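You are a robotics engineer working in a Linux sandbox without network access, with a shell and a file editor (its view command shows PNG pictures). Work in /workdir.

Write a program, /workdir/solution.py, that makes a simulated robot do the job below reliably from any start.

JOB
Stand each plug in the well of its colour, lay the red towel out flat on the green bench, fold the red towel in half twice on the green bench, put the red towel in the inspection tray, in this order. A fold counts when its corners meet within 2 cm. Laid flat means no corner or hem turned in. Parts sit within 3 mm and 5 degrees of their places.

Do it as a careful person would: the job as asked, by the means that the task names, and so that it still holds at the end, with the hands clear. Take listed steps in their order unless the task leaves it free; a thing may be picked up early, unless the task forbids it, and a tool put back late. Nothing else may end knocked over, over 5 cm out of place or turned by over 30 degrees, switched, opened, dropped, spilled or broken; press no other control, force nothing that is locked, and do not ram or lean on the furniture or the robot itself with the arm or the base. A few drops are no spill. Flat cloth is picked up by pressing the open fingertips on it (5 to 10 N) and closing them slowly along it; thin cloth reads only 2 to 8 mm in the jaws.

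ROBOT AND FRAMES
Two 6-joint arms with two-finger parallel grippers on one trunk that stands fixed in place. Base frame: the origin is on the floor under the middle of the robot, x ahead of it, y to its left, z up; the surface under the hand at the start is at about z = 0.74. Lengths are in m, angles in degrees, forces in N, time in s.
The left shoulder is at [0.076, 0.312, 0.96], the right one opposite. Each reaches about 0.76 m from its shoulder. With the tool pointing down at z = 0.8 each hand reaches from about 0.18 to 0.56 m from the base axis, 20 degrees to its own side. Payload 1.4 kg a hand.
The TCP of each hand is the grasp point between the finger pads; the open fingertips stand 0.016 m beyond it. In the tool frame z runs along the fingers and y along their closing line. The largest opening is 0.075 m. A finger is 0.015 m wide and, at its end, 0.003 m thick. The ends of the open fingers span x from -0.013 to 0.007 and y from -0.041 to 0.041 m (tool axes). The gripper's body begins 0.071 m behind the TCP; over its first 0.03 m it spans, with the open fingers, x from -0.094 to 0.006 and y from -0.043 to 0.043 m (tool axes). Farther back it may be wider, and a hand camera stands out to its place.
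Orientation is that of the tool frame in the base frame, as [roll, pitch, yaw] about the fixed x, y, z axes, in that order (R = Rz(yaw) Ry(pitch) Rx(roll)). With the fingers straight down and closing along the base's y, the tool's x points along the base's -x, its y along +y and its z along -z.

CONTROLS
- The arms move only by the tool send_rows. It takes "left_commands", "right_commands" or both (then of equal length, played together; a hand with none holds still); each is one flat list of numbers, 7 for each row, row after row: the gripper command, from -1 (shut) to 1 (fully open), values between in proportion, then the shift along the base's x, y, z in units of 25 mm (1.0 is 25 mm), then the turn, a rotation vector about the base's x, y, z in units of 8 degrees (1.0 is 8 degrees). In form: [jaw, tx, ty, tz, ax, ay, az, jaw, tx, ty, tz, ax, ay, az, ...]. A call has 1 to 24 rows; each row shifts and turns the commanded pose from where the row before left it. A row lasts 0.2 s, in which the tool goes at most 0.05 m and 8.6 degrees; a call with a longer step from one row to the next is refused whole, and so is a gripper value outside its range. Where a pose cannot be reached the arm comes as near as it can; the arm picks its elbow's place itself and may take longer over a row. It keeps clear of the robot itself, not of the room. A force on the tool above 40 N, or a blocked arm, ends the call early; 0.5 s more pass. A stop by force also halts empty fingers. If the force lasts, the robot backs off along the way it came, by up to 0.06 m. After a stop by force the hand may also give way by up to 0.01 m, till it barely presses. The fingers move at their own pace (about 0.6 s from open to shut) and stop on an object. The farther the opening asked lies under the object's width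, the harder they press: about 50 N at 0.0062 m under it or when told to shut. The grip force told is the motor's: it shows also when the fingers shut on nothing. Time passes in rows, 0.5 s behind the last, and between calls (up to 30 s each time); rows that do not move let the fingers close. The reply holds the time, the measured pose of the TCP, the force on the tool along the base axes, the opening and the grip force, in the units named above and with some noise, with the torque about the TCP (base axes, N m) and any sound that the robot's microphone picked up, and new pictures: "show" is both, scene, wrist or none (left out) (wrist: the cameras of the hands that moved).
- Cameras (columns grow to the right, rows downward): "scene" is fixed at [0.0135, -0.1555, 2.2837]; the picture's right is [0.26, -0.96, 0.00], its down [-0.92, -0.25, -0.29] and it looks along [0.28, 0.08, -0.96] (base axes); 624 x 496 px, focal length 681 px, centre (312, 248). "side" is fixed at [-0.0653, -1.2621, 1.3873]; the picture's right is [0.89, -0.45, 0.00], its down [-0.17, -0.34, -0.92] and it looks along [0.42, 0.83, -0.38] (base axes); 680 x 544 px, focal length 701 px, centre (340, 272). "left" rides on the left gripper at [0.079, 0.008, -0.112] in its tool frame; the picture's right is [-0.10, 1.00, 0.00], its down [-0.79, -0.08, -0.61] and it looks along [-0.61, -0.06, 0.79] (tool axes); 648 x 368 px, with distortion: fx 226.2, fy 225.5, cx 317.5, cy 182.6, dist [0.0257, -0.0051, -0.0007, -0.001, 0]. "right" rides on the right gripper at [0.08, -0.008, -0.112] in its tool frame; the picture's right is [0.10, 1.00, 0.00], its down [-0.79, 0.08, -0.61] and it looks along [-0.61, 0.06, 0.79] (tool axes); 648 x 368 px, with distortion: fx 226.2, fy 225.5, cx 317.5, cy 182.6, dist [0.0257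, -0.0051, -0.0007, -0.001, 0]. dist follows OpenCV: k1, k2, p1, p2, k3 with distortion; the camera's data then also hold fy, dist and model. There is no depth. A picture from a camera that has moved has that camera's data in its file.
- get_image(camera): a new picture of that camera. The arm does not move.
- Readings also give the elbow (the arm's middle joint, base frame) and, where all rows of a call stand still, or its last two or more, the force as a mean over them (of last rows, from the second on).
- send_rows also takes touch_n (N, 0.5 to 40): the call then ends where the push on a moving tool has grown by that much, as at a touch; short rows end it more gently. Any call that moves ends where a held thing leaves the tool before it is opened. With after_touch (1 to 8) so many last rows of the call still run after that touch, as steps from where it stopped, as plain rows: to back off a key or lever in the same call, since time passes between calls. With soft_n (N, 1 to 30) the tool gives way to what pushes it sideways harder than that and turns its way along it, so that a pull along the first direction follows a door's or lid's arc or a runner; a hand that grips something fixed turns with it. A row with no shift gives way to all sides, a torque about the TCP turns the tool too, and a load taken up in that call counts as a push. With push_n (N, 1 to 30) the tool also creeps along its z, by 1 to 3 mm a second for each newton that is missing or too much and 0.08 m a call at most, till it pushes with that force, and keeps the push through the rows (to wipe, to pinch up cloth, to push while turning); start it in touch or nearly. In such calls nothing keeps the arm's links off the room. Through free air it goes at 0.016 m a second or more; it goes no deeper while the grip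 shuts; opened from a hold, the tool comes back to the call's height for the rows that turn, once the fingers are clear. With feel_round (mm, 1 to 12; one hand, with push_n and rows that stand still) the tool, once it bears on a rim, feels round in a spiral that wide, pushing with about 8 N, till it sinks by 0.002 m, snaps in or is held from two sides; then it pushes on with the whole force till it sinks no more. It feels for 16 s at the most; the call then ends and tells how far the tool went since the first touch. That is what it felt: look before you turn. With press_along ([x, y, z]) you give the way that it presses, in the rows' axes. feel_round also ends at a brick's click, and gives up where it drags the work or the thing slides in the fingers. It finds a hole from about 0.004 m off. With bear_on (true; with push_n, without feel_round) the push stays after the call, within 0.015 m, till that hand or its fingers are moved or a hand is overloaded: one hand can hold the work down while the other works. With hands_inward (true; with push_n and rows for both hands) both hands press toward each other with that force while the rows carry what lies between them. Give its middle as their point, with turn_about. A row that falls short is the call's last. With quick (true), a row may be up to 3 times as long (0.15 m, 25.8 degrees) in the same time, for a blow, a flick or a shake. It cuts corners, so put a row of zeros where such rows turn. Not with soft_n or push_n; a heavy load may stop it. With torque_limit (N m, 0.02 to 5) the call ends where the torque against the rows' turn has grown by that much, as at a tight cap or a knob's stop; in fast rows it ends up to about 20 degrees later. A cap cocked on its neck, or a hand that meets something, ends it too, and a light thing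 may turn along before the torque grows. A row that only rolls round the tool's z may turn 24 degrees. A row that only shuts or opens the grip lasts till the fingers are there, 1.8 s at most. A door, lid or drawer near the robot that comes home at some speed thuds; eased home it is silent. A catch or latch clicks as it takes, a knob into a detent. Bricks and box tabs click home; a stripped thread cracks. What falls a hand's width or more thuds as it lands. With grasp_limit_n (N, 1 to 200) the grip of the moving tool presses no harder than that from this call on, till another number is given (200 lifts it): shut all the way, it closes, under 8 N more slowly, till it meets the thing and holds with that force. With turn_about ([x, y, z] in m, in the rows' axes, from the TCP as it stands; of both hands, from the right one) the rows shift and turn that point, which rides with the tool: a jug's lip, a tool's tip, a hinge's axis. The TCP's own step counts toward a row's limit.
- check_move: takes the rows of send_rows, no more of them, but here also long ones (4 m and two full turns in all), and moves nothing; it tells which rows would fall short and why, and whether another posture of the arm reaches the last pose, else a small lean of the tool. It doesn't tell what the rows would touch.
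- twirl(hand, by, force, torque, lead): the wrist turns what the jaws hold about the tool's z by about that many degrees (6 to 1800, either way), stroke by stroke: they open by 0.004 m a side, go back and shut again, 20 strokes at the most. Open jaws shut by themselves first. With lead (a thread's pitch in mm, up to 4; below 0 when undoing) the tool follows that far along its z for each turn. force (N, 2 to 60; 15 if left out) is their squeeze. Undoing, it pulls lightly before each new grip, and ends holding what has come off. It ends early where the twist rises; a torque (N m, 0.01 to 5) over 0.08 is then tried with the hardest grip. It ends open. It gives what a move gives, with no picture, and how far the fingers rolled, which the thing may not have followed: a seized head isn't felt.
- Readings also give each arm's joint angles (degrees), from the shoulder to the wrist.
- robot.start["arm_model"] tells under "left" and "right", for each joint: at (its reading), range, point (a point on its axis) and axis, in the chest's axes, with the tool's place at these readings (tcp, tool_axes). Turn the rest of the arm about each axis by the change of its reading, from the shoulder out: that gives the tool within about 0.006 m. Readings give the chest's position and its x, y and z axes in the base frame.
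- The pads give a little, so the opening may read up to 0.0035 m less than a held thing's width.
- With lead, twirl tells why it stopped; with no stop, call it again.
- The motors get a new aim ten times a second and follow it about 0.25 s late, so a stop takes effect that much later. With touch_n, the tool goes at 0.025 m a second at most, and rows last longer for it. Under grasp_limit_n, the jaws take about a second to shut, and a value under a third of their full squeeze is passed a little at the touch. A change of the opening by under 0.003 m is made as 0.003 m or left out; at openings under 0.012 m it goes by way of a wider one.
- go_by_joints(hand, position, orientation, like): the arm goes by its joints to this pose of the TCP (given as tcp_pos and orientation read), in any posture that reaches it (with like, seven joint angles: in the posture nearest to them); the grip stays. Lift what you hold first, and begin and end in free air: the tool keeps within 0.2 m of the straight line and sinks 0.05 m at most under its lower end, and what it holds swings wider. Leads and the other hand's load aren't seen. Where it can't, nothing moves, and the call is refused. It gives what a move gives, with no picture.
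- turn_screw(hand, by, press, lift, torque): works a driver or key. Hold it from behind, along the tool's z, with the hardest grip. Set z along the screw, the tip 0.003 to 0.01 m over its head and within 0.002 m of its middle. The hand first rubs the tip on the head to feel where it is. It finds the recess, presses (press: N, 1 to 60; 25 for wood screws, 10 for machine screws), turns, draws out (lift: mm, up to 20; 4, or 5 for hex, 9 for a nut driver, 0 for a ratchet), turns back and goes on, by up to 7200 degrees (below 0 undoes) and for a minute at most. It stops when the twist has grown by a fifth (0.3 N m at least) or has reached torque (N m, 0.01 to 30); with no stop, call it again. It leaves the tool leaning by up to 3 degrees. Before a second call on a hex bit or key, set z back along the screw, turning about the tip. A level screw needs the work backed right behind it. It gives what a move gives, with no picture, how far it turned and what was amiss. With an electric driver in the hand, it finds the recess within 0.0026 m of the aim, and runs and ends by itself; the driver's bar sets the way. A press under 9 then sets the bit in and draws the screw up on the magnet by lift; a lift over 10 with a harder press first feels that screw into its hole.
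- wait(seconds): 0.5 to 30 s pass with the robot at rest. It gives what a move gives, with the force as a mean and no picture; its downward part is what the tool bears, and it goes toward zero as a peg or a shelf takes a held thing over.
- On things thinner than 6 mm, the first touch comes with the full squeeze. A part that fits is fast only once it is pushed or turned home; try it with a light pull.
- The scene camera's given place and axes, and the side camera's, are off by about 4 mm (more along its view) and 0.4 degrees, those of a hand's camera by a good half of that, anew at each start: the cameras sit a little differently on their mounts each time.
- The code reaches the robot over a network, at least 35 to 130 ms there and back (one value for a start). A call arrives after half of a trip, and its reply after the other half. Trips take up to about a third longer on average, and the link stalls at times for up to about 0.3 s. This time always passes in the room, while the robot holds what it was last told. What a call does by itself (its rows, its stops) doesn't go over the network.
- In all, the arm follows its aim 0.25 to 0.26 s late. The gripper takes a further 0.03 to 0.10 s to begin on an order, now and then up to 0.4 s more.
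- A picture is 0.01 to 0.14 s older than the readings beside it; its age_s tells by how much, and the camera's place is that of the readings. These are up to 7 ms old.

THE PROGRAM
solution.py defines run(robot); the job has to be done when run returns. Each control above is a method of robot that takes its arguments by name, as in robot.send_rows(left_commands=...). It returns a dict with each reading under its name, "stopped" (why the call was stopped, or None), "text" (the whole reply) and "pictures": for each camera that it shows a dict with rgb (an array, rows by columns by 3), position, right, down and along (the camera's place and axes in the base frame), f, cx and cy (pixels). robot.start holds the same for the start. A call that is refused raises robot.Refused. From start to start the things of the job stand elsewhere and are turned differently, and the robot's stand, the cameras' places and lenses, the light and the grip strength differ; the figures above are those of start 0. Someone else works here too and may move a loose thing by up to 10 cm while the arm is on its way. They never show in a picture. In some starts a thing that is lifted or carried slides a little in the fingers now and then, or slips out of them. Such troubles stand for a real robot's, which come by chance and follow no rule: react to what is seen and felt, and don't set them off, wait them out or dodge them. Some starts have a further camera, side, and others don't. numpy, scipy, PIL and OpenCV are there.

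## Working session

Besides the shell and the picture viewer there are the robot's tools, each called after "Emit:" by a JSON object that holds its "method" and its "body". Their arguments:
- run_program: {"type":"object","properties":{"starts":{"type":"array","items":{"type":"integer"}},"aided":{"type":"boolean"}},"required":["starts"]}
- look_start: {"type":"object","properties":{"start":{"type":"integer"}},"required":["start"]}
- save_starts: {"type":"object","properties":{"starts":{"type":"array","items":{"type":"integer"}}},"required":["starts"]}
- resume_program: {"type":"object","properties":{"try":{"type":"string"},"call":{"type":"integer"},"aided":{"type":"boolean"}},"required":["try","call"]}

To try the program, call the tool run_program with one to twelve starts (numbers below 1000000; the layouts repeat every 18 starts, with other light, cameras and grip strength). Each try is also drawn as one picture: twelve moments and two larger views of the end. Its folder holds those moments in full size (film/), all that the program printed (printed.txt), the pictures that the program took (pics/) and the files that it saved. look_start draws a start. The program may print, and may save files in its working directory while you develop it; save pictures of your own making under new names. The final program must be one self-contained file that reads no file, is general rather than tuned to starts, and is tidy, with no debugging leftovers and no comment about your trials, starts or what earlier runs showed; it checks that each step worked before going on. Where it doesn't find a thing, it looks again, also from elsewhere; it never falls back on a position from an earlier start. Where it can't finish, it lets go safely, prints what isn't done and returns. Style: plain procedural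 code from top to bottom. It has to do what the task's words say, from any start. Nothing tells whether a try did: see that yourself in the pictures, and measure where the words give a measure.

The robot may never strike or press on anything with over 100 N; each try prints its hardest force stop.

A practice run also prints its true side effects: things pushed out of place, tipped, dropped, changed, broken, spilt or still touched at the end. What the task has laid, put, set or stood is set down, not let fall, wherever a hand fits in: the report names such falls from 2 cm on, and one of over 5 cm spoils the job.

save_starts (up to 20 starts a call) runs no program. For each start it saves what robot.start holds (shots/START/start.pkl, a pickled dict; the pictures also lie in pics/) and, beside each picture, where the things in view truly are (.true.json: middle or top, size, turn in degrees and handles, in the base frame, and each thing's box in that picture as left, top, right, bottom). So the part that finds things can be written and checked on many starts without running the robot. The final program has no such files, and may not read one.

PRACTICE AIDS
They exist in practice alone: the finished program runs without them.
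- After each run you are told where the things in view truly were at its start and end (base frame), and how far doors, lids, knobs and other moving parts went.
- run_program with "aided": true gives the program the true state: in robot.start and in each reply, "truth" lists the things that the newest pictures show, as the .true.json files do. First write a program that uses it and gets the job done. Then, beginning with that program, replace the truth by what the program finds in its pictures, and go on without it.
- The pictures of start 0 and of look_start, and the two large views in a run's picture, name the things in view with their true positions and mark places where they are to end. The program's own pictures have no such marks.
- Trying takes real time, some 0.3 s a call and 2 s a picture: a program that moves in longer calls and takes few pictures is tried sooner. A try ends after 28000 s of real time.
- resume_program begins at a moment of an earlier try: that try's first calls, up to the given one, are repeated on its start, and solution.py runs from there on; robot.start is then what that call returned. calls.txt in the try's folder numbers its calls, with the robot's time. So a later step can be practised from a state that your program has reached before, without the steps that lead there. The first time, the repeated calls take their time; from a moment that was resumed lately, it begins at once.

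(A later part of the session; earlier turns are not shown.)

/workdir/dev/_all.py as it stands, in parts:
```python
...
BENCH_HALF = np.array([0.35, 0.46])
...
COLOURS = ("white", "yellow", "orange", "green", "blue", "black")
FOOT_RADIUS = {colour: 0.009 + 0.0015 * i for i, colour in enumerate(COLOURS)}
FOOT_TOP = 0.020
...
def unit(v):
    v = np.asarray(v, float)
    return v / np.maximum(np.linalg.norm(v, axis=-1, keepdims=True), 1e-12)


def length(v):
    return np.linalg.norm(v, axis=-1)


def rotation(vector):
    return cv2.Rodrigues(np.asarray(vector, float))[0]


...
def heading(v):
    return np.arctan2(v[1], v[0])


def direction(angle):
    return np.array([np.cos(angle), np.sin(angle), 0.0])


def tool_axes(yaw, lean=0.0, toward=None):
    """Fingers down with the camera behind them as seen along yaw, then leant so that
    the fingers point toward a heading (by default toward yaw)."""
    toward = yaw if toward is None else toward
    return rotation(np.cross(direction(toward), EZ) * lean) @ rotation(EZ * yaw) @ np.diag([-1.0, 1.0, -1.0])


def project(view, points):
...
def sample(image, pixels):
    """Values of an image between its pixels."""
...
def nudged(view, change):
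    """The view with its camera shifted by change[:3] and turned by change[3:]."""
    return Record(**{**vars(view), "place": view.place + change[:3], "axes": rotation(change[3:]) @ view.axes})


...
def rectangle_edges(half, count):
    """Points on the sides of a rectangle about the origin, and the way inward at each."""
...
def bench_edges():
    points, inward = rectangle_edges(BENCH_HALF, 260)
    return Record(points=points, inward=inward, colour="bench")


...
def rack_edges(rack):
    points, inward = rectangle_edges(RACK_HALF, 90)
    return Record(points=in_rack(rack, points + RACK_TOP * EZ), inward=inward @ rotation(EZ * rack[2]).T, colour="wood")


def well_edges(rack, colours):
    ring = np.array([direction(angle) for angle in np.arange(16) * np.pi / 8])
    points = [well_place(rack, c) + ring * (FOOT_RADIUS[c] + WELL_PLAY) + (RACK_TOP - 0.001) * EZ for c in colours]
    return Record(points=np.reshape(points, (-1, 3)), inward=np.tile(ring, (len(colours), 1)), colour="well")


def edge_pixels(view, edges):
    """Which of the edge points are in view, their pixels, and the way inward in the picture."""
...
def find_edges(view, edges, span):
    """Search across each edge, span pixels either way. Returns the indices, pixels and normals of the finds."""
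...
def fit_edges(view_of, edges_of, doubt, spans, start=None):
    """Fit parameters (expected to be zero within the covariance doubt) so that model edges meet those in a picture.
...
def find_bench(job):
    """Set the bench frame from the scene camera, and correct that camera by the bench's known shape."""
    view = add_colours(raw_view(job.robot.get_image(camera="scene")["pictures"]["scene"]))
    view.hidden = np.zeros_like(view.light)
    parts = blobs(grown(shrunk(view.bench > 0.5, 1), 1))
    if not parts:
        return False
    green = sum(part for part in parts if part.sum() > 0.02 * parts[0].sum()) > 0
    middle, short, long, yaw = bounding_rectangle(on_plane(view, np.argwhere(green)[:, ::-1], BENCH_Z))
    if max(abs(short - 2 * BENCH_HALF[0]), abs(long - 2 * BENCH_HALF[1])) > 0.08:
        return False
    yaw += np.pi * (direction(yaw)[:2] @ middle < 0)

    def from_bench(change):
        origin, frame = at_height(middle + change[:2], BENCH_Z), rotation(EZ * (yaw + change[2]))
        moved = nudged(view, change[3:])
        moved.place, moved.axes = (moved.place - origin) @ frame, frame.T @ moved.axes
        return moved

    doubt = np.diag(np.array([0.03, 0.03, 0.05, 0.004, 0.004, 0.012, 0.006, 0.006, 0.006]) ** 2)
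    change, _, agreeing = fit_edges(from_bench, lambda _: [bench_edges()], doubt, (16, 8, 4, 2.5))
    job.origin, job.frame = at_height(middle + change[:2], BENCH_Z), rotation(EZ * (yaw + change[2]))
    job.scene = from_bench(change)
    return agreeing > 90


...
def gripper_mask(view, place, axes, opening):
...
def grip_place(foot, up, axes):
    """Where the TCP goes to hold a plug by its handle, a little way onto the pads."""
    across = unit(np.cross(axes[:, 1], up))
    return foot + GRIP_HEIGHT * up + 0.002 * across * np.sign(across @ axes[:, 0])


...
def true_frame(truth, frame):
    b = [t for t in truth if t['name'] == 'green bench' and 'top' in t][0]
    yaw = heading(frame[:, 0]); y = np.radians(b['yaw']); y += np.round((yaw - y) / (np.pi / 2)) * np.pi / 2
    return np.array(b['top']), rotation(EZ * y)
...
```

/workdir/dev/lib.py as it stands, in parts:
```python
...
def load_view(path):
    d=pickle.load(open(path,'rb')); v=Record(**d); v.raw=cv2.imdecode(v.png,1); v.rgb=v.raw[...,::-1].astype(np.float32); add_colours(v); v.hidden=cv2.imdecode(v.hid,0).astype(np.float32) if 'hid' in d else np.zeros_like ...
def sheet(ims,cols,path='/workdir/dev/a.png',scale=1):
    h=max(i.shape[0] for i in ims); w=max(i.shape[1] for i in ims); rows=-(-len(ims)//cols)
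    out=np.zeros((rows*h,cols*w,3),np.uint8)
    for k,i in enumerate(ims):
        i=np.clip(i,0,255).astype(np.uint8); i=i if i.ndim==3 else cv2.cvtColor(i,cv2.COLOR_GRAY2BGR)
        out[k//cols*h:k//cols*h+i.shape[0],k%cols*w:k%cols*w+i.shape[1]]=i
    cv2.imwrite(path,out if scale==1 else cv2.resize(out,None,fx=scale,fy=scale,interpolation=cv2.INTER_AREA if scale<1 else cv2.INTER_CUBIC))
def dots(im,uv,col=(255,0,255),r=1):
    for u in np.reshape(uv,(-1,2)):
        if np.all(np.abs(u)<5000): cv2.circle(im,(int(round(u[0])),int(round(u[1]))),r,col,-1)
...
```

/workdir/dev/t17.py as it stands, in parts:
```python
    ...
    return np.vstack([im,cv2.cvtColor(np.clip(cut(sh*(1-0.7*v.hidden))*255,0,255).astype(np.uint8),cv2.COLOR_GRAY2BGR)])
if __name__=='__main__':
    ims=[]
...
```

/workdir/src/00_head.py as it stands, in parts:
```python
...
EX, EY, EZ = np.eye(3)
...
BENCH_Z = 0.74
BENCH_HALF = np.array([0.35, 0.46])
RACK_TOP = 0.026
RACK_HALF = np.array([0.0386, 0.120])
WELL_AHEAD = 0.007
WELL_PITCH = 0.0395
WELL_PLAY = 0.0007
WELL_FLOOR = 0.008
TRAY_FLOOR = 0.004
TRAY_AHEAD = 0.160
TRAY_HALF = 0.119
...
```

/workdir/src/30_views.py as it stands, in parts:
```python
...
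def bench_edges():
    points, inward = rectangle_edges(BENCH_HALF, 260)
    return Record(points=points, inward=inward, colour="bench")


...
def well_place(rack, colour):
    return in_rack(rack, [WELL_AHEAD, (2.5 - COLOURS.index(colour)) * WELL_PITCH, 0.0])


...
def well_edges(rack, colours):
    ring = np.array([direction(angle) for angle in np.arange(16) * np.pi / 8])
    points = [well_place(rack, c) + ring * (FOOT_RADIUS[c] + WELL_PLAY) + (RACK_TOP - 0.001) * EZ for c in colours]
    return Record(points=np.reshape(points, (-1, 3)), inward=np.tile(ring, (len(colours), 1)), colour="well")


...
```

```bash
cd /workdir; for s in 0 5 10; do echo == $s; sed -n '/CHECKPOINT cal/,$p' runs/006_start$s/notes.txt | grep -v '] view' | grep -v '^left_\|^right_\|^chest\|STOP stopped in row . (.* hand): the force on the tool changed' | sed 's/array//g' | cut -c1-200 | head -26; done
```

```text
== 0
[15] CHECKPOINT cal call 15 clock 22.4
[18] PLAN black left 3.1215 [-0.189  0.395  0.   ] [-0.289  0.001  0.   ] -0.0
[21]   plug black 0.82 [-1.485  3.954 -0.   ] (([-0.189,  0.395,  0.028]), 0) 
[27] gripped left [-0.193  0.399  0.044] F [0.0, 0.0, 3.7] w 0.0133 49.7 
[32]   held black w 0.0133 (([0.197, 1.493, 2.957]), 1) drift [ 0.161  0.016 -0.013]
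[35] down left [-0.29   0.     0.047] F [-0.2, 0.0, 1.9] w 0.0133 49.9  [ 0.    -0.002  0.002]
[38]   plug black 0.7 [ 0.889 -2.    -0.   ] (([-0.288, -0.001,  0.028]), 0) [ 1.889 -4.     0.   ]
[44] PLAN black right 0.0477 [-0.288 -0.002  0.   ] [-0.253 -0.388  0.008] -0.0
[48]   plug black 0.76 [ 0.88   3.284 -0.   ] (([-0.288, -0.001,  0.028]), 0) 
[54] gripped right [-0.288  0.002  0.046] F [0.1, 0.5, 0.2] w 0.0133 50.1 
[61]   held black w 0.0133 (([ 3.131, -1.019, -0.413]), 1) drift [0.63  0.203 0.197]
[64] down right [-0.253 -0.39   0.054] F [-0.2, -0.6, -0.4] w 0.0133 50.3  [ 0.001 -0.002  0.   ]
[67]   plug black 0.75 [ 2.507 -0.795 -0.   ] (([-0.254, -0.387,  0.036]), 0) [1.222 0.556 0.   ]
[67] PLAN blue left 3.4729 [-0.138  0.278  0.   ] [-0.289  0.001  0.   ] -0.0
[70]   plug blue 0.96 [ 1.051  0.771 -0.   ] (([-0.14 ,  0.276,  0.028]), 0) 
[76] gripped left [-0.141  0.278  0.045] F [0.5, 0.5, -0.6] w 0.0144 50.4 
[82]   held blue w 0.0144 (([ 1.133, -0.809,  2.943]), 1) drift [-0.229 -0.061  0.017]
[83] down left [-0.29   0.004  0.047] F [0.4, -1.7, 4.5] w 0.0144 49.5  [0.    0.001 0.002]
[86]   plug blue 0.95 [ 1.556 -4.111 -0.   ] (([-0.289,  0.003,  0.028]), 0) [ 1.556 -2.111  0.   ]
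[86] PLAN blue right 0.385 [-0.287 -0.001  0.   ] [-0.253 -0.349  0.008] -0.0
[91]   plug blue 0.84 [ 1.581  3.891 -0.   ] (([-0.289,  0.003,  0.028]), 0) 
[98] gripped right [-0.289  0.005  0.045] F [0.6, 0.0, -0.1] w 0.0144 44.0 
[102]   held blue w 0.0144 (([ 4.356,  2.393, -2.717]), 1) drift [0.055 1.107 0.154]
[105] down right [-0.254 -0.353  0.066] F [0.6, 0.2, 0.2] w 0.0133 38.0 stopped in row 5 [ 0.    -0.001  0.013]
[106] felt right [-0.257 -0.358  0.065] F [1.8, 1.9, 6.6] w 0.0133 50.0  [-0.002 -0.006  0.013] .0, -40.0]
the right tool went since the first touch: [-0.0021, -0.0044, 0.0001]
== 5
[19] CHECKPOINT cal call 19 clock 24.9
[22] PLAN blue left 3.278 [-0.119  0.428  0.   ] [-0.249  0.201  0.   ] -0.0
[25]   plug blue 0.94 [-0.395  2.59  -0.   ] (([-0.121,  0.427,  0.028]), 0) 
[28] gripped left [-0.124  0.429  0.045] F [0.5, 0.6, 2.1] w 0.015 56.7 
[33]   held blue w 0.015 (([0.874, 0.326, 2.28 ]), 0) drift [ 0.515  0.634 -0.26 ]
[36] down left [-0.251  0.201  0.047] F [0.5, 0.6, 4.8] w 0.015 57.4  [ 0.001 -0.001  0.002]
[39]   plug blue 0.95 [ 1.333 -1.333 -0.   ] (([-0.248,  0.201,  0.028]), 0) [ 2.333 -1.333  0.   ]
[39] PLAN blue right 0.0576 [-0.247  0.2    0.   ] [-0.254 -0.347  0.008] -0.0
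[44]   plug blue 0.86 [ 3.068  5.782 -0.   ] (([-0.248,  0.201,  0.028]), 0) 
[48] gripped right [-0.247  0.206  0.044] F [0.4, 0.9, 2.5] w 0.0143 53.9 
[53]   held blue w 0.0143 (([-1.493, -1.697, -0.338]), 1) drift [ 0.005  0.002 -0.013]
[54] down right [-0.256 -0.345  0.067] F [-2.6, 1.1, -0.5] w 0.0131 57.1 stopped in row 5 [-0.001  0.001  0.015]
[55] felt right [-0.253 -0.35   0.066] F [1.3, -0.5, 8.9] w 0.0131 57.0  [ 0.002 -0.004  0.013] 0, -120.0]
the right tool went since the first touch: [0.0033, -0.0042, -0.0006]
[63] PLAN blue right 0.0643 [-0.249 -0.386  0.   ] [-0.254 -0.347  0.008] -0.0
[66]   plug blue None None (([-0.254, -0.348,  0.036]), 0) 
[74] PLAN blue right 0.0648 [-0.249 -0.386  0.   ] [-0.254 -0.347  0.008] -0.0
[77]   plug blue None None (([-0.254, -0.348,  0.036]), 0) 
[84] PLAN blue right 0.0652 [-0.249 -0.386  0.   ] [-0.254 -0.347  0.008] -0.0
[87]   plug blue None None (([-0.254, -0.348,  0.036]), 0) 
[94] PLAN blue right 0.0655 [-0.25  -0.387  0.   ] [-0.254 -0.347  0.008] -0.0
[97]   plug blue None None (([-0.254, -0.348,  0.036]), 0) 
[104] PLAN blue right 0.0652 [-0.249 -0.387  0.   ] [-0.254 -0.347  0.008] -0.0
[107]   plug blue None None (([-0.254, -0.348,  0.036]), 0) 
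[114] PLAN blue right 0.0644 [-0.25  -0.385  0.   ] [-0.254 -0.347  0.008] -0.0
[117]   plug blue None None (([-0.254, -0.348,  0.036]), 0) 
== 10
[17] CHECKPOINT cal call 17 clock 24.5
[20] PLAN black left 3.1621 [-0.172  0.355  0.   ] [-0.289 -0.079  0.   ] -0.0
[23]   plug black 0.81 [-0.148 -0.298 -0.   ] (([-0.172,  0.355,  0.028]), 0) 
[30] gripped left [-0.174  0.355  0.045] F [-2.4, -0.3, 1.0] w 0.0148 59.2 
[37]   held black w 0.0148 (([ 0.765, -1.08 ,  6.149]), 1) drift [ 0.258  0.06  -0.031]
[41] down left [-0.29  -0.079  0.051] F [0.6, -0.6, 1.5] w 0.0148 58.7 stopped in row 7 [ 0.    -0.002  0.006]
[48] PLAN blue left 3.22 [-0.303  0.323  0.   ] [-0.249  0.001  0.   ] -0.0
[51]   plug blue 0.9 [-2.282 -0.455 -0.   ] (([-0.305,  0.321,  0.028]), 0) 
[56] gripped left [-0.309  0.319  0.044] F [-0.8, 0.1, 4.4] w 0.0133 59.0 
[63]   held blue w 0.0133 (([ 0.996, -1.384,  1.165]), 1) drift [ 0.893  0.804 -1.785]
[66] down left [-0.252  0.001  0.049] F [-0.1, 0.0, 0.2] w 0.0133 58.7  [0.    0.    0.003]
[69]   plug blue 0.9 [ 1.444 -2.333 -0.   ] (([-0.248,  0.005,  0.028]), 0) [2.444 1.667 0.   ]
[69] PLAN blue right 0.0839 [-0.247  0.003  0.   ] [-0.255 -0.348  0.008] -0.0
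[74]   plug blue 0.89 [ 2.996  3.912 -0.   ] (([-0.248,  0.005,  0.028]), 0) 
[83] gripped right [-0.247  0.008  0.045] F [0.0, -1.0, -0.3] w 0.013 58.7 
[88]   held blue w 0.013 (([ 3.928, -0.582,  0.878]), 1) drift [0.934 0.305 0.274]
[91] down right [-0.257 -0.348  0.07 ] F [-0.6, -0.2, 0.6] w 0.013 59.0 stopped in row 4 [ 0.001 -0.     0.017]
[92] STOP stopped in row 3 (right hand): it sank and bears again, or is held from two sides; the commanded pose is now t
[92] felt right [-0.251 -0.348  0.054] F [-0.2, 0.6, 0.6] w 0.013 58.8 stopped in row 3 [0.006 0.    0.002] 0, 0.9599]
stopped in row 3 (right hand): it sank and bears again, or is held from two sides; the commanded pose is now the measured one
[95]   plug blue 0.97 [ 0.226  0.043 -0.   ] (([-0.254, -0.348,  0.036]), 0) [1.333 0.333 0.   ]
[95] PLAN black right 0.1968 [-0.29  -0.079  0.   ] [-0.255 -0.388  0.008] -0.0
[98]   plug black 0.75 [ 1.165  1.451 -0.   ] (([-0.289, -0.078,  0.028]), 0) 
[107] gripped right [-0.288 -0.077  0.046] F [0.1, 0.9, -0.5] w 0.0148 58.8 
[108] STOP stopped in row 5 (right hand): the held thing left the tool; the commanded pose is now the measured one
[112]   held black w 0.0 (([ -17.353, -278.02 ,   46.585]), 90) drift [0.584 0.326 0.047]
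```

```bash
cd /workdir/dev; cat > fit3.py <<'E'
from lib import *
from scipy.sparse import lil_matrix
names='top hx hy cx cy wx wy pitch play wz bx by'.split()
g0=np.array([0.026,0.0386,0.120,-0.261,-0.29,-0.254,-0.29,0.0395,0.0007,0.025,0.35,0.46])
def sets(g,cols):
    top,hx,hy,cx,cy,wx,wy,pitch,play,wz,bx,by=g
    p,i=rectangle_edges(BENCH_HALF,260); out=[Record(points=p*[bx/0.35,by/0.46,1],inward=i,colour='bench')]
    p,i=rectangle_edges(np.array([0.0386,0.12]),90); out.append(Record(points=p*[hx/0.0386,hy/0.12,1]+[cx,cy,top],inward=i,colour='wood'))
    ring=np.array([direction(a) for a in np.arange(16)*np.pi/8])
    for c in cols: out.append(Record(points=np.array([wx,wy+(2.5-COLOURS.index(c))*pitch,wz])+ring*(FOOT_RADIUS[c]+play),inward=ring,colour='well'))
    return out
V=[]
for p in sorted(glob.glob('../runs/006_*/v/*_[lr]*.pkl')):
    d=pickle.load(open(p,'rb'))
    if d['agreeing']<90 or d['calls']>140 or length(d['place']-[-0.26,-0.29,0])>0.40: continue
    v=load_view(p)
    if len(edge_pixels(v,rack_edges(v.rack))[0])<50: continue
    V.append(v)
    if len(V)>=26: break
print(len(V))
g=g0.copy(); C=np.zeros((len(V),6))
for it in range(3):
    F=[[find_edges(nudged(v,c),e,3) for e in sets(g,COLOURS)] for v,c in zip(V,C)]
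    def res_v(k,g,c):
        w=nudged(V[k],c); return np.concatenate([np.sum((project(w,e.points[f[0]])-f[1])*f[2],1) for e,f in zip(sets(g,COLOURS),F[k])])
    for inner in range(4):
        H=np.diag(1/np.array([.01,.01,.01,.01,.01,.01,.01,.01,.01,.01,1e-5,1e-5])**2); b=H@(g0-g); keep=[]
        for k in range(len(V)):
            r=res_v(k,g,C[k]); w=1/np.sqrt(1+(r/0.5)**2)/0.5
            Jg=np.stack([(res_v(k,g+1e-5*s,C[k])-r)/1e-5 for s in np.eye(12)],1)*w[:,None]; Jc=np.stack([(res_v(k,g,C[k]+1e-5*s)-r)/1e-5 for s in np.eye(6)],1)*w[:,None]; r=r*w
            P=np.diag(1/np.array([.004]*3+[.01]*3)**2); A=np.linalg.inv(Jc.T@Jc+P); bc=-Jc.T@r-P@C[k]; B=Jg.T@Jc
            H+=Jg.T@Jg-B@A@B.T; b+=-Jg.T@r-B@A@bc; keep.append((A,bc,B))
        dg=np.linalg.solve(H,b); g+=dg
        for k,(A,bc,B) in enumerate(keep): C[k]+=A@(bc-B.T@dg)
    print({n:round(x*1000,2) for n,x in zip(names,g.tolist())},np.median(np.abs(np.concatenate([res_v(k,g,C[k]) for k in range(len(V))]))))
print(np.sqrt(np.diag(np.linalg.inv(H)))*1000)
ims=[]
for k in (0,7,14,21):
    w=nudged(V[k],C[k]); S=2.6; u=project(w,[-0.254,-0.29,0.024]); x0=int(np.clip(u[0]-125,0,398)); y0=int(np.clip(u[1]-90,0,188)); im=cv2.resize(V[k].raw[y0:y0+180,x0:x0+250],None,fx=S,fy=S,interpolation=cv2.INTER_CUBIC)
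    for e in sets(g,COLOURS)[1:]: dots(im,(project(w,e.points)-[x0,y0]+.5)*S-.5)
    ims.append(im)
sheet(ims,2)
E
python3 fit3.py | head -c 3000
```

```text
26
{'top': 25.67, 'hx': 38.38, 'hy': 119.84, 'cx': -262.34, 'cy': -290.88, 'wx': -254.65, 'wy': -289.1, 'pitch': 39.77, 'play': 0.17, 'wz': 24.26, 'bx': 350.0, 'by': 460.0} 0.12269933253805299
{'top': 25.67, 'hx': 38.36, 'hy': 119.81, 'cx': -262.4, 'cy': -290.91, 'wx': -254.68, 'wy': -289.05, 'pitch': 39.8, 'play': 0.24, 'wz': 24.18, 'bx': 350.0, 'by': 460.0} 0.1174102264597888
{'top': 25.68, 'hx': 38.36, 'hy': 119.8, 'cx': -262.41, 'cy': -290.91, 'wx': -254.68, 'wy': -289.05, 'pitch': 39.8, 'play': 0.24, 'wz': 24.18, 'bx': 350.0, 'by': 460.0} 0.11631279038903378
[0.149 0.04  0.128 0.088 0.145 0.096 0.149 0.042 0.018 0.147 0.01  0.01 ]
```

View /workdir/dev/a.png

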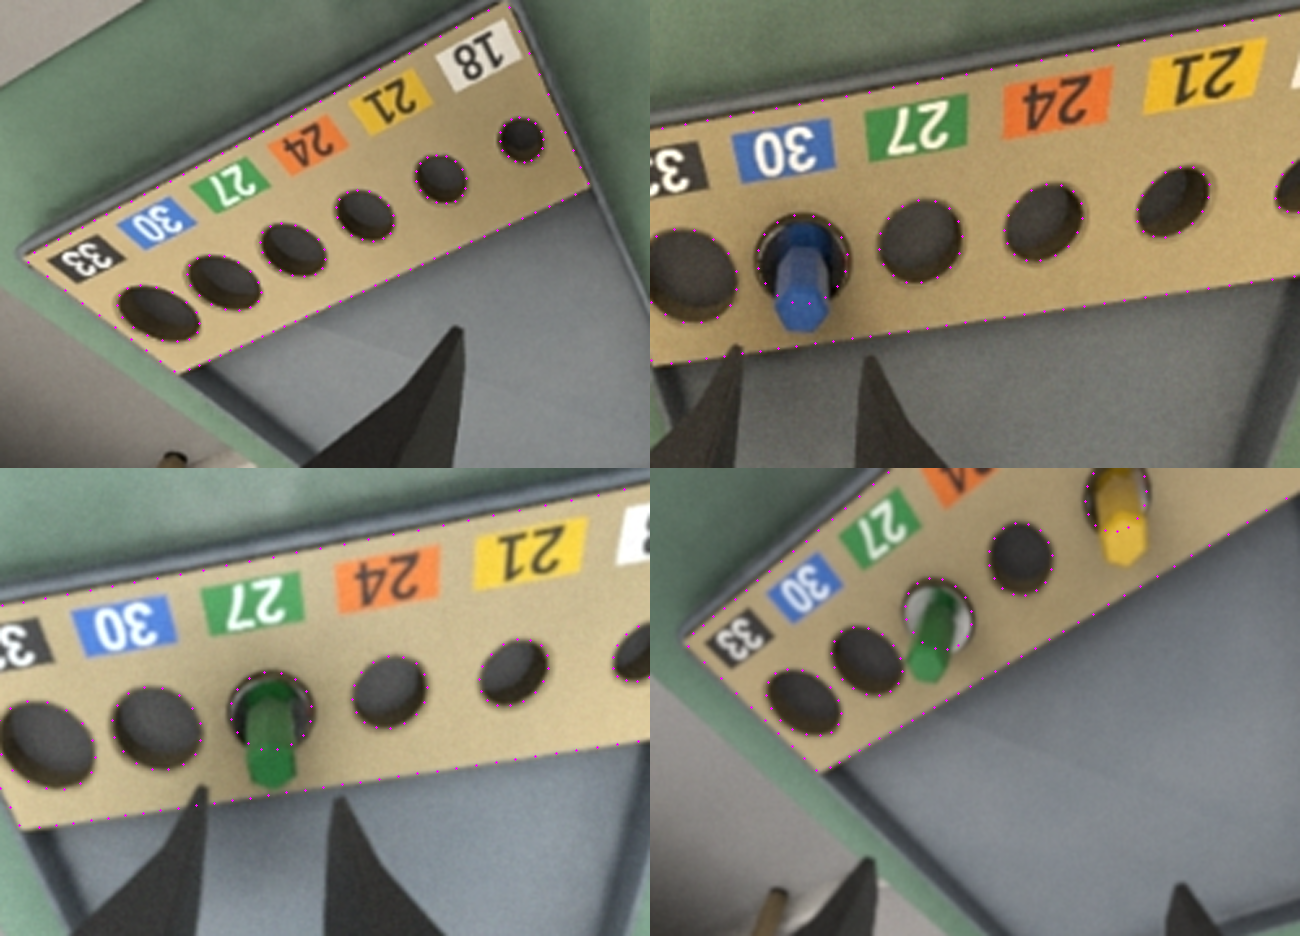

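```bash
cd /workdir/dev; sed -e "s/wz bx by'/wz bx by bz'/; s/0.025,0.35,0.46\])/0.023,0.35,0.46,0])/; s/np.array(\[0.026,/np.array([0.024,/; s/0.0395,0.0007/0.040,0.0007/; s/-0.254,-0.29,0.040/-0.254,-0.288,0.040/; s/wz,bx,by=g/wz,bx,by,bz=g/; s/by\/0.46,1\],/by\/0.46,1]+bz*EZ,/; s/np.eye(12)/np.eye(13)/; s/\[.01,.01,.01,.01,.01,.01,.01,.01,.01,.01,1e-5,1e-5\]/[1e-5,.01,.01,.01,.01,1e-5,1e-5,1e-5,.01,.01,.01,.01,.01]/; s/range(3):/range(2):/" fit3.py > fit4.py; python3 fit4.py | head -c 2000; cd ..; for s in 12 14 16; do echo == $s; sed -n '/CHECKPOINT cal/,$p' runs/006_start$s/notes.txt | grep 'PLAN\|held\|down\|felt\|left the\|SOUND' | sed 's/array//g; s/stopped in row//' | cut -c1-140 | head -28; done
```

```text
26
{'top': 24.0, 'hx': 38.56, 'hy': 120.41, 'cx': -261.75, 'cy': -289.88, 'wx': -254.0, 'wy': -288.0, 'pitch': 40.0, 'play': 0.21, 'wz': 22.54, 'bx': 349.76, 'by': 459.39, 'bz': -1.22} 0.1265872534799163
{'top': 24.0, 'hx': 38.52, 'hy': 120.34, 'cx': -261.78, 'cy': -289.88, 'wx': -254.0, 'wy': -288.0, 'pitch': 39.99, 'play': 0.29, 'wz': 22.47, 'bx': 349.68, 'by': 459.3, 'bz': -1.23} 0.12171742249391268
[0.01  0.023 0.059 0.029 0.042 0.01  0.01  0.01  0.013 0.062 0.064 0.127 0.144]
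== 12
[50] PLAN green left 3.4618 [-0.143  0.29   0.   ] [-0.249  0.001  0.   ] 12.0
[70]   held green w 0.0143 (([ 1.708, -3.659,  3.075]), 1) drift [ 0.703  0.207 -0.266]
[72] down left [-0.251  0.001  0.047] F [-1.8, 2.5, 1.3] w 0.0143 53.0  [ 0.    -0.001  0.002]
[108] PLAN green right 0.0963 [-0.25   0.003  0.   ] [-0.255 -0.31   0.008] -0.0
[123]   held green w 0.0144 (([-1.652, -0.444, -0.137]), 0) drift [0.659 0.809 0.234]
[125] down right [-0.257 -0.311  0.054] F [-0.5, 2.0, -0.7] w 0.0144 48.2  [-0.  0.  0.]
[135] PLAN yellow left 3.4684 [-0.065  0.39   0.   ] [-0.249  0.001  0.   ] 12.0
[149]   held yellow w 0.0143 (([ 0.393, -1.178,  3.944]), 1) drift [ 0.838  0.232 -0.301]
[151] down left [-0.25   0.     0.047] F [0.5, -0.3, 3.1] w 0.0143 52.8  [ 0.    -0.002  0.003]
[160] PLAN yellow right 0.094 [-0.249  0.003  0.   ] [-0.255 -0.231  0.008] -0.0
[178]   held yellow w 0.0143 (([-1.777, -1.08 ,  0.535]), 0) drift [0.002 0.059 0.582]
[182] down right [-0.257 -0.23   0.052] F [0.0, -0.1, 2.9] w 0.0143 48.2  [-0.     0.001  0.   ]
[185] PLAN white left 3.7487 [-0.273  0.365  0.   ] [-0.249  0.001  0.   ] 12.0
[199]   held white w 0.0148 (([ 0.971, -0.857,  1.547]), 1) drift [-0.052  0.286 -0.565]
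[202] down left [-0.25   0.001  0.047] F [-2.2, 1.3, 0.7] w 0.0148 48.6  [ 0.    -0.001  0.001]
[205] PLAN orange left 4.1028 [-0.18   0.358  0.   ] [-0.289  0.041  0.   ] -0.0
[224]   held orange w 0.0146 (([-0.437,  0.533,  2.794]), 1) drift [ 0.747  0.036 -0.063]
[226] down left [-0.29   0.04   0.048] F [0.1, -0.6, 2.9] w 0.0146 47.4  [-0.    -0.001  0.003]
[229] PLAN white right 0.3333 [-0.249 -0.003  0.   ] [-0.255 -0.192  0.008] -0.0
[249]   held white w 0.0129 (([-0.993, -1.608,  0.675]), 1) drift [-0.271  0.407  0.832]
[253] down right [-0.254 -0.19   0.053] F [-0.1, -0.2, 6.4] w 0.0129 53.1  [ 0.001  0.002 -0.   ]
[288] PLAN orange right 0.9331 [-0.288  0.038  0.   ] [-0.255 -0.271  0.008] 12.0
[303]   held orange w 0.0131 (([-0.269, -0.549, -0.606]), 1) drift [-0.237  0.375  0.542]
[305] down right [-0.254 -0.268  0.052] F [0.7, 0.1, 0.0] w 0.0131 53.0  [ 0.001  0.001 -0.   ]
[341] PLAN black right 2.9848 [-0.02  -0.454  0.   ] [-0.255 -0.389  0.008] 36.0
[378] PLAN black right 2.9866 [-0.016 -0.454  0.   ] [-0.255 -0.389  0.008] 36.0
[414] PLAN black right 2.9798 [-0.018 -0.458  0.   ] [-0.255 -0.389  0.008] 36.0
[451] PLAN black right 2.985 [-0.018 -0.455  0.   ] [-0.255 -0.389  0.008] 36.0
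== 14
[23] PLAN yellow left 0.0492 [-0.155  0.219  0.   ] [-0.253 -0.232  0.008] -0.0
[41]   held yellow w 0.0142 (([ 1.065, -1.373,  1.413]), 2) drift [ 0.896  0.638 -0.632]
[44] down left [-0.254 -0.232  0.058] F [-0.1, 1.0, 0.2] w 0.0142 51.6  [0.    0.001 0.004]
[47] PLAN green left 0.3889 [-0.065  0.339  0.   ] [-0.253 -0.311  0.008] 12.0
[63]   held green w 0.0149 (([ 1.422, -2.173,  5.247]), 1) drift [-0.291  1.314 -0.788]
[66] down left [-0.254 -0.311  0.059] F [-0.5, 0.1, 2.0] w 0.0149 52.1  7 [-0.001 -0.     0.005]
[67] felt left [-0.256 -0.309  0.058] F [2.2, -3.8, 8.3] w 0.0149 52.3  [-0.002  0.002  0.004] z of: [120.0, -120.0]
[102] PLAN white left 1.5443 [0.023 0.281 0.   ] [-0.253 -0.192  0.008] 24.0
[115] STOP  5 (left hand): the held thing left the tool; the commanded pose is now the measured one
[120]   held white w 0.0 (([-276.698, -472.713,   31.75 ]), 0) drift [-0.282  0.225 -1.513]
[154] PLAN white left 1.5442 [0.023 0.28  0.   ] [-0.253 -0.192  0.008] 24.0
[172]   held white w 0.0129 (([ 2.167, -2.964,  2.548]), 1) drift [ 0.204  0.386 -1.078]
[173] down left [-0.253 -0.192  0.055] F [-1.7, 2.2, 7.8] w 0.0129 58.8  [-0.    -0.     0.001]
[209] PLAN blue left 1.3666 [-0.131  0.334  0.   ] [-0.253 -0.35   0.008] 24.0
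[229]   held blue w 0.0145 (([ 2.472, -4.706,  3.713]), 1) drift [-0.009  0.455 -1.052]
[233] down left [-0.252 -0.352  0.056] F [1.6, -1.1, 5.5] w 0.0132 59.4  [ 0.002 -0.003  0.003]
[269] PLAN black left 3.0705 [-0.161  0.408  0.   ] [-0.253 -0.39   0.008] 36.0
[288]   held black w 0.0132 (([ 1.386, -3.763,  5.95 ]), 1) drift [-0.402  0.311 -0.741]
[291] down left [-0.252 -0.391  0.058] F [-1.5, 3.4, 3.0] w 0.0132 58.9  [ 0.001 -0.001  0.004]
[292] felt left [-0.256 -0.391  0.058] F [1.1, -1.3, 7.4] w 0.0132 59.2  [-0.003 -0.001  0.004] : [70.0, -20.0]
[327] PLAN black right 6.3342 [-0.201 -0.46   0.   ] [-0.253 -0.39   0.008] -0.0
[364] PLAN blue right 0.0517 [-0.254 -0.385  0.   ] [-0.253 -0.35   0.008] -0.0
[400] PLAN orange left 9.9405 [0.197 0.277 0.   ] [-0.253 -0.271  0.008] 60.0
[438] PLAN orange left 9.9394 [0.198 0.277 0.   ] [-0.253 -0.271  0.008] 60.0
[475] PLAN orange left 9.9395 [0.198 0.277 0.   ] [-0.253 -0.271  0.008] 60.0
[513] PLAN orange left 9.9393 [0.197 0.277 0.   ] [-0.253 -0.271  0.008] 60.0
[551] PLAN orange left 9.939 [0.197 0.277 0.   ] [-0.253 -0.271  0.008] 60.0
[562] STOP  5 (left hand): the held thing left the tool; the commanded pose is now the measured one
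== 16
[24] PLAN green left 3.1363 [-0.107  0.329  0.   ] [-0.289  0.001  0.   ] -0.0
[37] STOP  11 (left hand): the held thing left the tool; the commanded pose is now the measured one
[41]   held green w 0.0 (([-38.223, -27.74 ,  26.03 ]), 0) drift [ 0.35  -0.067 -0.018]
[44] PLAN green right 0.0448 [-0.249  0.03   0.   ] [-0.254 -0.306  0.008] -0.0
[61]   held green w 0.0146 (([ 1.983,  2.911, -3.129]), 1) drift [ 0.385 -0.805 -0.083]
[65] down right [-0.257 -0.305  0.067] F [0.8, 0.0, 0.1] w 0.0146 56.1  6 [-0.001  0.     0.013]
[66] STOP  3 (right hand): it sank and bears again, or is held from two sides; the commanded pose is now t
[66] felt right [-0.253 -0.305  0.051] F [-0.3, 0.5, 1.3] w 0.0146 56.2  3 [ 0.002 -0.    -0.003] 1, 0.9599]
 3 (right hand): it sank and bears again, or is held from two sides; the commanded pose is now the measured one
[69] PLAN blue left 4.4891 [-0.006  0.198  0.   ] [-0.249 -0.079  0.   ] 24.0
[88]   held blue w 0.013 (([0.826, 1.368, 0.797]), 1) drift [-0.659  0.273 -0.408]
[91] down left [-0.248 -0.079  0.047] F [-0.5, 0.1, 4.4] w 0.013 57.8  [0.    0.001 0.001]
[94] PLAN blue right 0.145 [-0.249 -0.08   0.   ] [-0.254 -0.346  0.008] -0.0
[116]   held blue w 0.0149 (([ 2.103,  2.996, -0.251]), 1) drift [-0.09  -0.124  0.174]
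[120] down right [-0.255 -0.344  0.053] F [0.6, 0.0, -0.2] w 0.0149 58.6  [0.001 0.    0.001]
[123] PLAN yellow left 4.3983 [0.033 0.424 0.   ] [-0.249 -0.079  0.   ] 24.0
[142]   held yellow w 0.0146 (([-0.143,  2.407,  2.365]), 1) drift [-0.38   0.18  -0.039]
[146] down left [-0.25  -0.074  0.045] F [-0.2, -1.8, 6.5] w 0.0146 52.9  [-0.     0.002  0.001]
[149] PLAN yellow right 0.0483 [-0.249 -0.078  0.   ] [-0.254 -0.227  0.008] -0.0
[171]   held yellow w 0.013 (([ 0.203,  3.815, -0.202]), 0) drift [ 0.322 -0.597 -0.307]
[175] down right [-0.255 -0.225  0.053] F [-0.2, -0.2, 1.1] w 0.013 58.2  [0.001 0.001 0.001]
[178] PLAN orange right 2.2431 [-0.305  0.291  0.   ] [-0.254 -0.267  0.008] 24.0
[182] PLAN white left 3.3605 [-0.138  0.269  0.   ] [-0.289  0.001  0.   ] -0.0
[188] PLAN orange right 4.0172 [-0.301  0.301  0.   ] [-0.254 -0.267  0.008] 36.0
[207]   held orange w 0.0127 (([ 8.371, 13.965, -6.628]), 2) drift [ 0.377 -0.024  0.575]
[208] down right [-0.254 -0.266  0.061] F [0.1, -0.6, 1.0] w 0.0127 58.4  7 [0.    0.001 0.009]
[209] felt right [-0.258 -0.272  0.061] F [2.5, -0.7, 7.7] w 0.0127 57.5  [-0.003 -0.005  0.009]  z of: [220.0, -30.0]
[243] PLAN white right 4.0127 [-0.155  0.259  0.   ] [-0.254 -0.188  0.008] 36.0
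```

```bash
cd /workdir; python3 - <<'E'
s=open('src/00_head.py').read()
s=s.replace("RACK_TOP = 0.026","RACK_TOP = 0.024").replace("[0.0386, 0.120]","[0.0385, 0.1203]").replace("WELL_AHEAD = 0.007\nWELL_PITCH = 0.0395\nWELL_PLAY = 0.0007","WELLS_MIDDLE = np.array([0.0078, 0.0019, 0.0])\nWELL_PITCH = 0.040").replace("BENCH_HALF = np.array([0.35, 0.46])","BENCH_HALF = np.array([0.3497, 0.4593])\nBENCH_BEVEL = 0.0012").replace("TRAY_AHEAD = 0.160","TRAY_AHEAD = 0.161")
open('src/00_head.py','w').write(s)
s=open('src/30_views.py').read()
s=s.replace("Record(points=points, inward=inward, colour=\"bench\")","Record(points=points - BENCH_BEVEL * EZ, inward=inward, colour=\"bench\")").replace("[WELL_AHEAD, (2.5 - COLOURS.index(colour)) * WELL_PITCH, 0.0]","WELLS_MIDDLE + (2.5 - COLOURS.index(colour)) * WELL_PITCH * EY").replace("(FOOT_RADIUS[c] + WELL_PLAY) + (RACK_TOP - 0.001) * EZ","(FOOT_RADIUS[c] + 0.0003) + (RACK_TOP - 0.0015) * EZ")
open('src/30_views.py','w').write(s)
E
cd dev; cat > t18.py <<'E'
from lib import *
import re
def held_views(pat):
    for d in sorted(glob.glob(pat)):
        N=open(d+'/notes.txt').read(); H={int(a):c for a,c,w in re.findall(r'\[(\d+)\]   held (\w+) w ([\d.]+)',N) if float(w)>0.005}
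        for p in sorted(glob.glob(d+'/v/*_[lr]*.pkl')):
            k=pickle.load(open(p,'rb'))['calls']
            if k in H:
                v=load_view(p)
                if v.tool[0][1]<-0.17: yield d[-2:],k,H[k],v
if __name__=='__main__':
    ims=[]
    for d,k,c,v in held_views('../runs/006_*'):
        u=project(v,v.tool[0]).astype(int); im=cv2.resize(v.raw[u[1]-85:u[1]+45,u[0]-48:u[0]+48],None,fx=2.2,fy=2.2,interpolation=cv2.INTER_CUBIC)
        cv2.putText(im,'%s %d lean %d'%(d,k,np.degrees(np.arcsin(-v.tool[1][2,0]))),(2,12),0,0.45,(255,0,255),1); ims.append(im)
    print(len(ims)); sheet(ims[:18],6)
E
python3 t18.py
```

```text
21
```

View /workdir/dev/a.png

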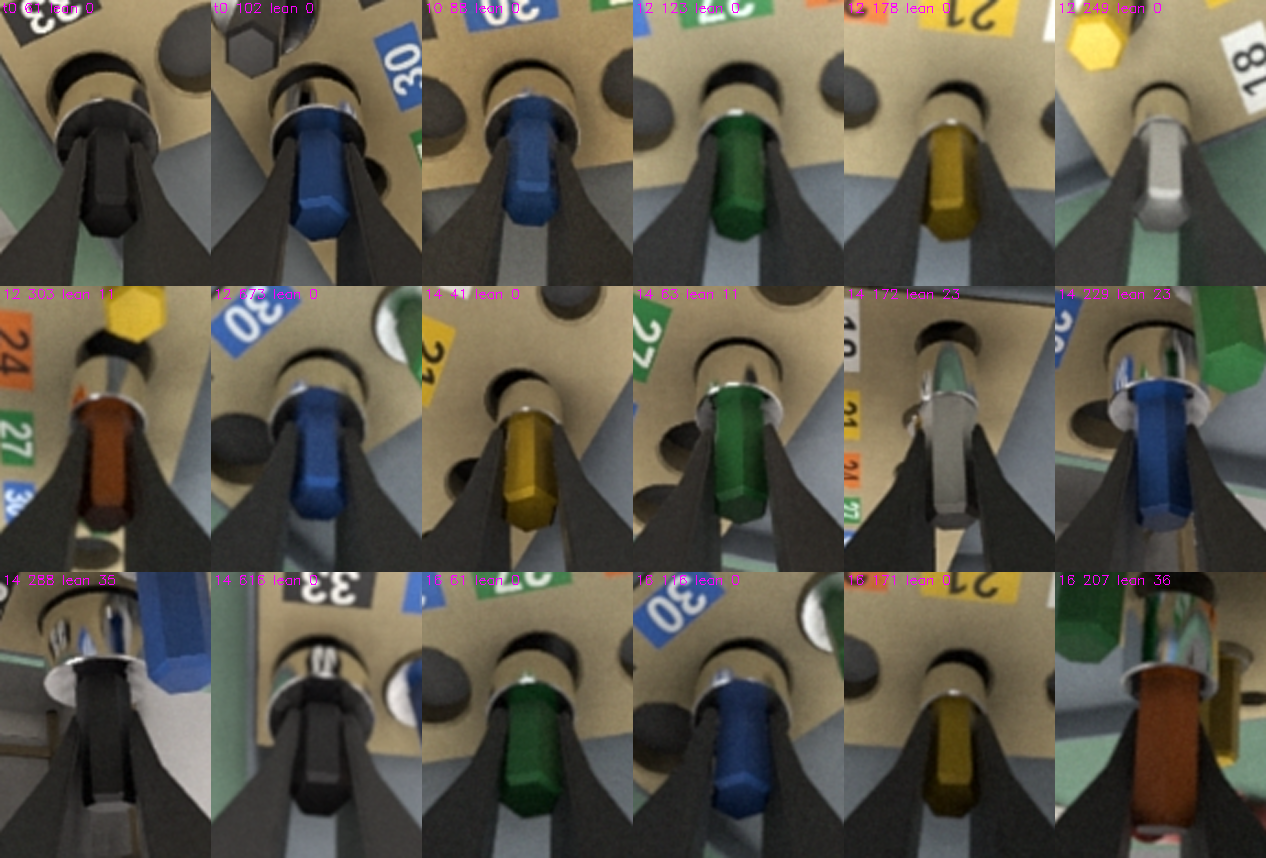

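```bash
cd /workdir; cat >> src/55_handles.py <<'E'


def fit_foot(view, colour, foot, up, spread):
    """Where the foot of a held plug is, from the near arcs of its two rims, given a guess and its spread along x, y, z."""
    toward = unit(np.cross(up, np.cross(view.place - foot, up)))
    arc = np.array([np.cos(a) * toward + np.sin(a) * np.cross(up, toward) for a in np.radians(np.arange(-72, 73, 6))])
    radius = FOOT_RADIUS[colour]
    rims = [(radius - 0.0008) * arc + FOOT_TOP * up, (radius - 0.0002) * arc + 0.0008 * up]
    frame = np.stack([toward, np.cross(up, toward), up])
    grid = np.stack(np.meshgrid(np.linspace(-1, 1, 25), np.linspace(-1, 1, 7), np.linspace(-1, 1, 7)), -1).reshape(-1, 3)
    shade = np.log(view.soft + 15)
    off = np.zeros(3)
    for span in (3 * spread, 0.7 * spread):
        offs = off + grid * span
        scores = -0.012 * np.sum((offs / spread) ** 2, 1)
        for lower, rim in enumerate(rims):
            points = foot + (offs @ frame)[:, None] + rim
            pixels = project(view, points)
            outward = unit(project(view, points + 0.001 * arc) - pixels)
            step = sample(shade, pixels - 1.3 * outward) - sample(shade, pixels + 1.3 * outward)
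            step = step.mean(-1) if lower else length(step) / np.sqrt(3)
            scores += np.mean(np.tanh(step / 0.6) * (sample(view.gripper, pixels) < 0.5), 1)
        off = offs[np.argmax(scores)]
    return Record(foot=foot + off @ frame, score=scores.max())
E
cd dev; cat > t19.py <<'E'
from t18 import *
ims=[]; rack=np.array([-0.2618,-0.2899,0])
for d,k,c,v in held_views('../runs/006_*'):
    o,f=true_frame(v.truth0,v.frame); th=[t for t in v.truth if t['name'].startswith(c+' set')][0]; T=(np.array(th['centre'])-o)@f-0.028*EZ
    es=[bench_edges(),rack_edges(rack)]+[well_edges(rack,[x]) for x in COLOURS]
    ch,_,n=fit_edges(lambda ch:nudged(v,ch),lambda _:es,np.diag([0.003]*3+[0.008]*3)**2,(7,4,2.5))
    Rt=rotation(ch[3:]); tool=(v.place+ch[:3]+Rt@(v.tool[0]-v.place),Rt@v.tool[1]); w=nudged(v,ch)
    w.gripper=gripper_mask(w,*tool,0.014); lean=np.degrees(np.arcsin(-tool[1][2,0])); A=tool_axes(0,np.radians(round(lean/12)*12)); g=A.T@(-grip_place(np.zeros(3),EZ,A))
    guess=tool[0]+tool[1]@g; F=fit_foot(w,c,guess,EZ,np.array([0.0025,0.001,0.002])); Y=rotation(EZ*(heading(tool[1][:,1])-np.pi/2))
    print(d,k,c,round(lean),'guess',((guess-T)@Y*1000).round(1),'fit',((F.foot-T)@Y*1000).round(1),round(F.score,2))
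    u=project(w,tool[0]).astype(int); S=2.2; im=cv2.resize(v.raw[u[1]-85:u[1]+45,u[0]-48:u[0]+48],None,fx=S,fy=S,interpolation=cv2.INTER_CUBIC)
    ring=np.array([direction(a) for a in np.arange(24)*np.pi/12])*FOOT_RADIUS[c]
    for z in (0.001,0.02): dots(im,(project(w,F.foot+ring+z*EZ)-u+[48.5,85.5])*S-.5,r=1)
    ims.append(im)
sheet(ims[:18],6)
E
python3 t19.py | head -c 3000
```

```text
t0 61 black 0 guess [ 2.7  1.  -3.9] fit [ 1.6  0.8 -3. ] 1.48
t0 102 blue 1 guess [ 3.8 -0.6 -4.7] fit [ 2.8 -0.3 -3.7] 1.67
10 88 blue 0 guess [ 4.5  0.7 -1.5] fit [ 1.4  0.7 -2.6] 1.64
12 123 green 0 guess [-0.3 -0.  -1.1] fit [ 0.1  0.  -0. ] 1.65
12 178 yellow 0 guess [-0.9 -0.3 -1.6] fit [-0.2 -0.  -0.7] 1.3
12 249 white 0 guess [ 1.7  0.3 -0. ] fit [-0.  -0.2 -0. ] 0.99
12 303 orange 12 guess [-0.1  0.1 -2.7] fit [ 1.3 -0.  -0.7] 1.57
12 673 blue 0 guess [ 2.1  0.3 -1.3] fit [ 1.   0.6 -1.3] 1.54
14 41 yellow -1 guess [-0.3  1.3 -2.5] fit [ 0.3  0.5 -1.1] 1.38
14 63 green 12 guess [-0.2  0.7  0.4] fit [-0.4  0.   0.4] 1.53
14 172 white 24 guess [ 0.4  0.4 -2.2] fit [ 2.1  0.5 -3.3] 1.08
14 229 blue 24 guess [4.2 0.5 1.6] fit [3.8 0.1 4.1] 1.28
14 288 black 36 guess [4.8 1.2 4.5] fit [4.7 0.2 5.6] 1.27
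14 616 black 0 guess [ 3.7  0.8 -8.4] fit [ 3.8  1.3 -7.8] 1.47
16 61 green 0 guess [ 3.1  0.7 -5.6] fit [ 2.3  1.1 -4.6] 1.63
16 116 blue 0 guess [ 0.8  1.5 -4.4] fit [ 1.1  1.8 -3.3] 1.59
16 171 yellow 0 guess [ 0.6  0.6 -3.3] fit [ 1.3  0.9 -2.7] 1.47
16 207 orange 36 guess [16.3 -0.4 -8.8] fit [16.5  0.1 -7.3] 0.83
16 300 white 36 guess [ 1.8 -0.2 -3.3] fit [ 3.3  0.1 -0.4] 0.61
16 357 black 24 guess [ 0.6  0.9 -1.4] fit [-0.4  0.4 -0.5] 1.3
t5 53 blue 0 guess [ 2.7  0.9 -5.6] fit [ 1.4  1.  -4.2] 1.6
```

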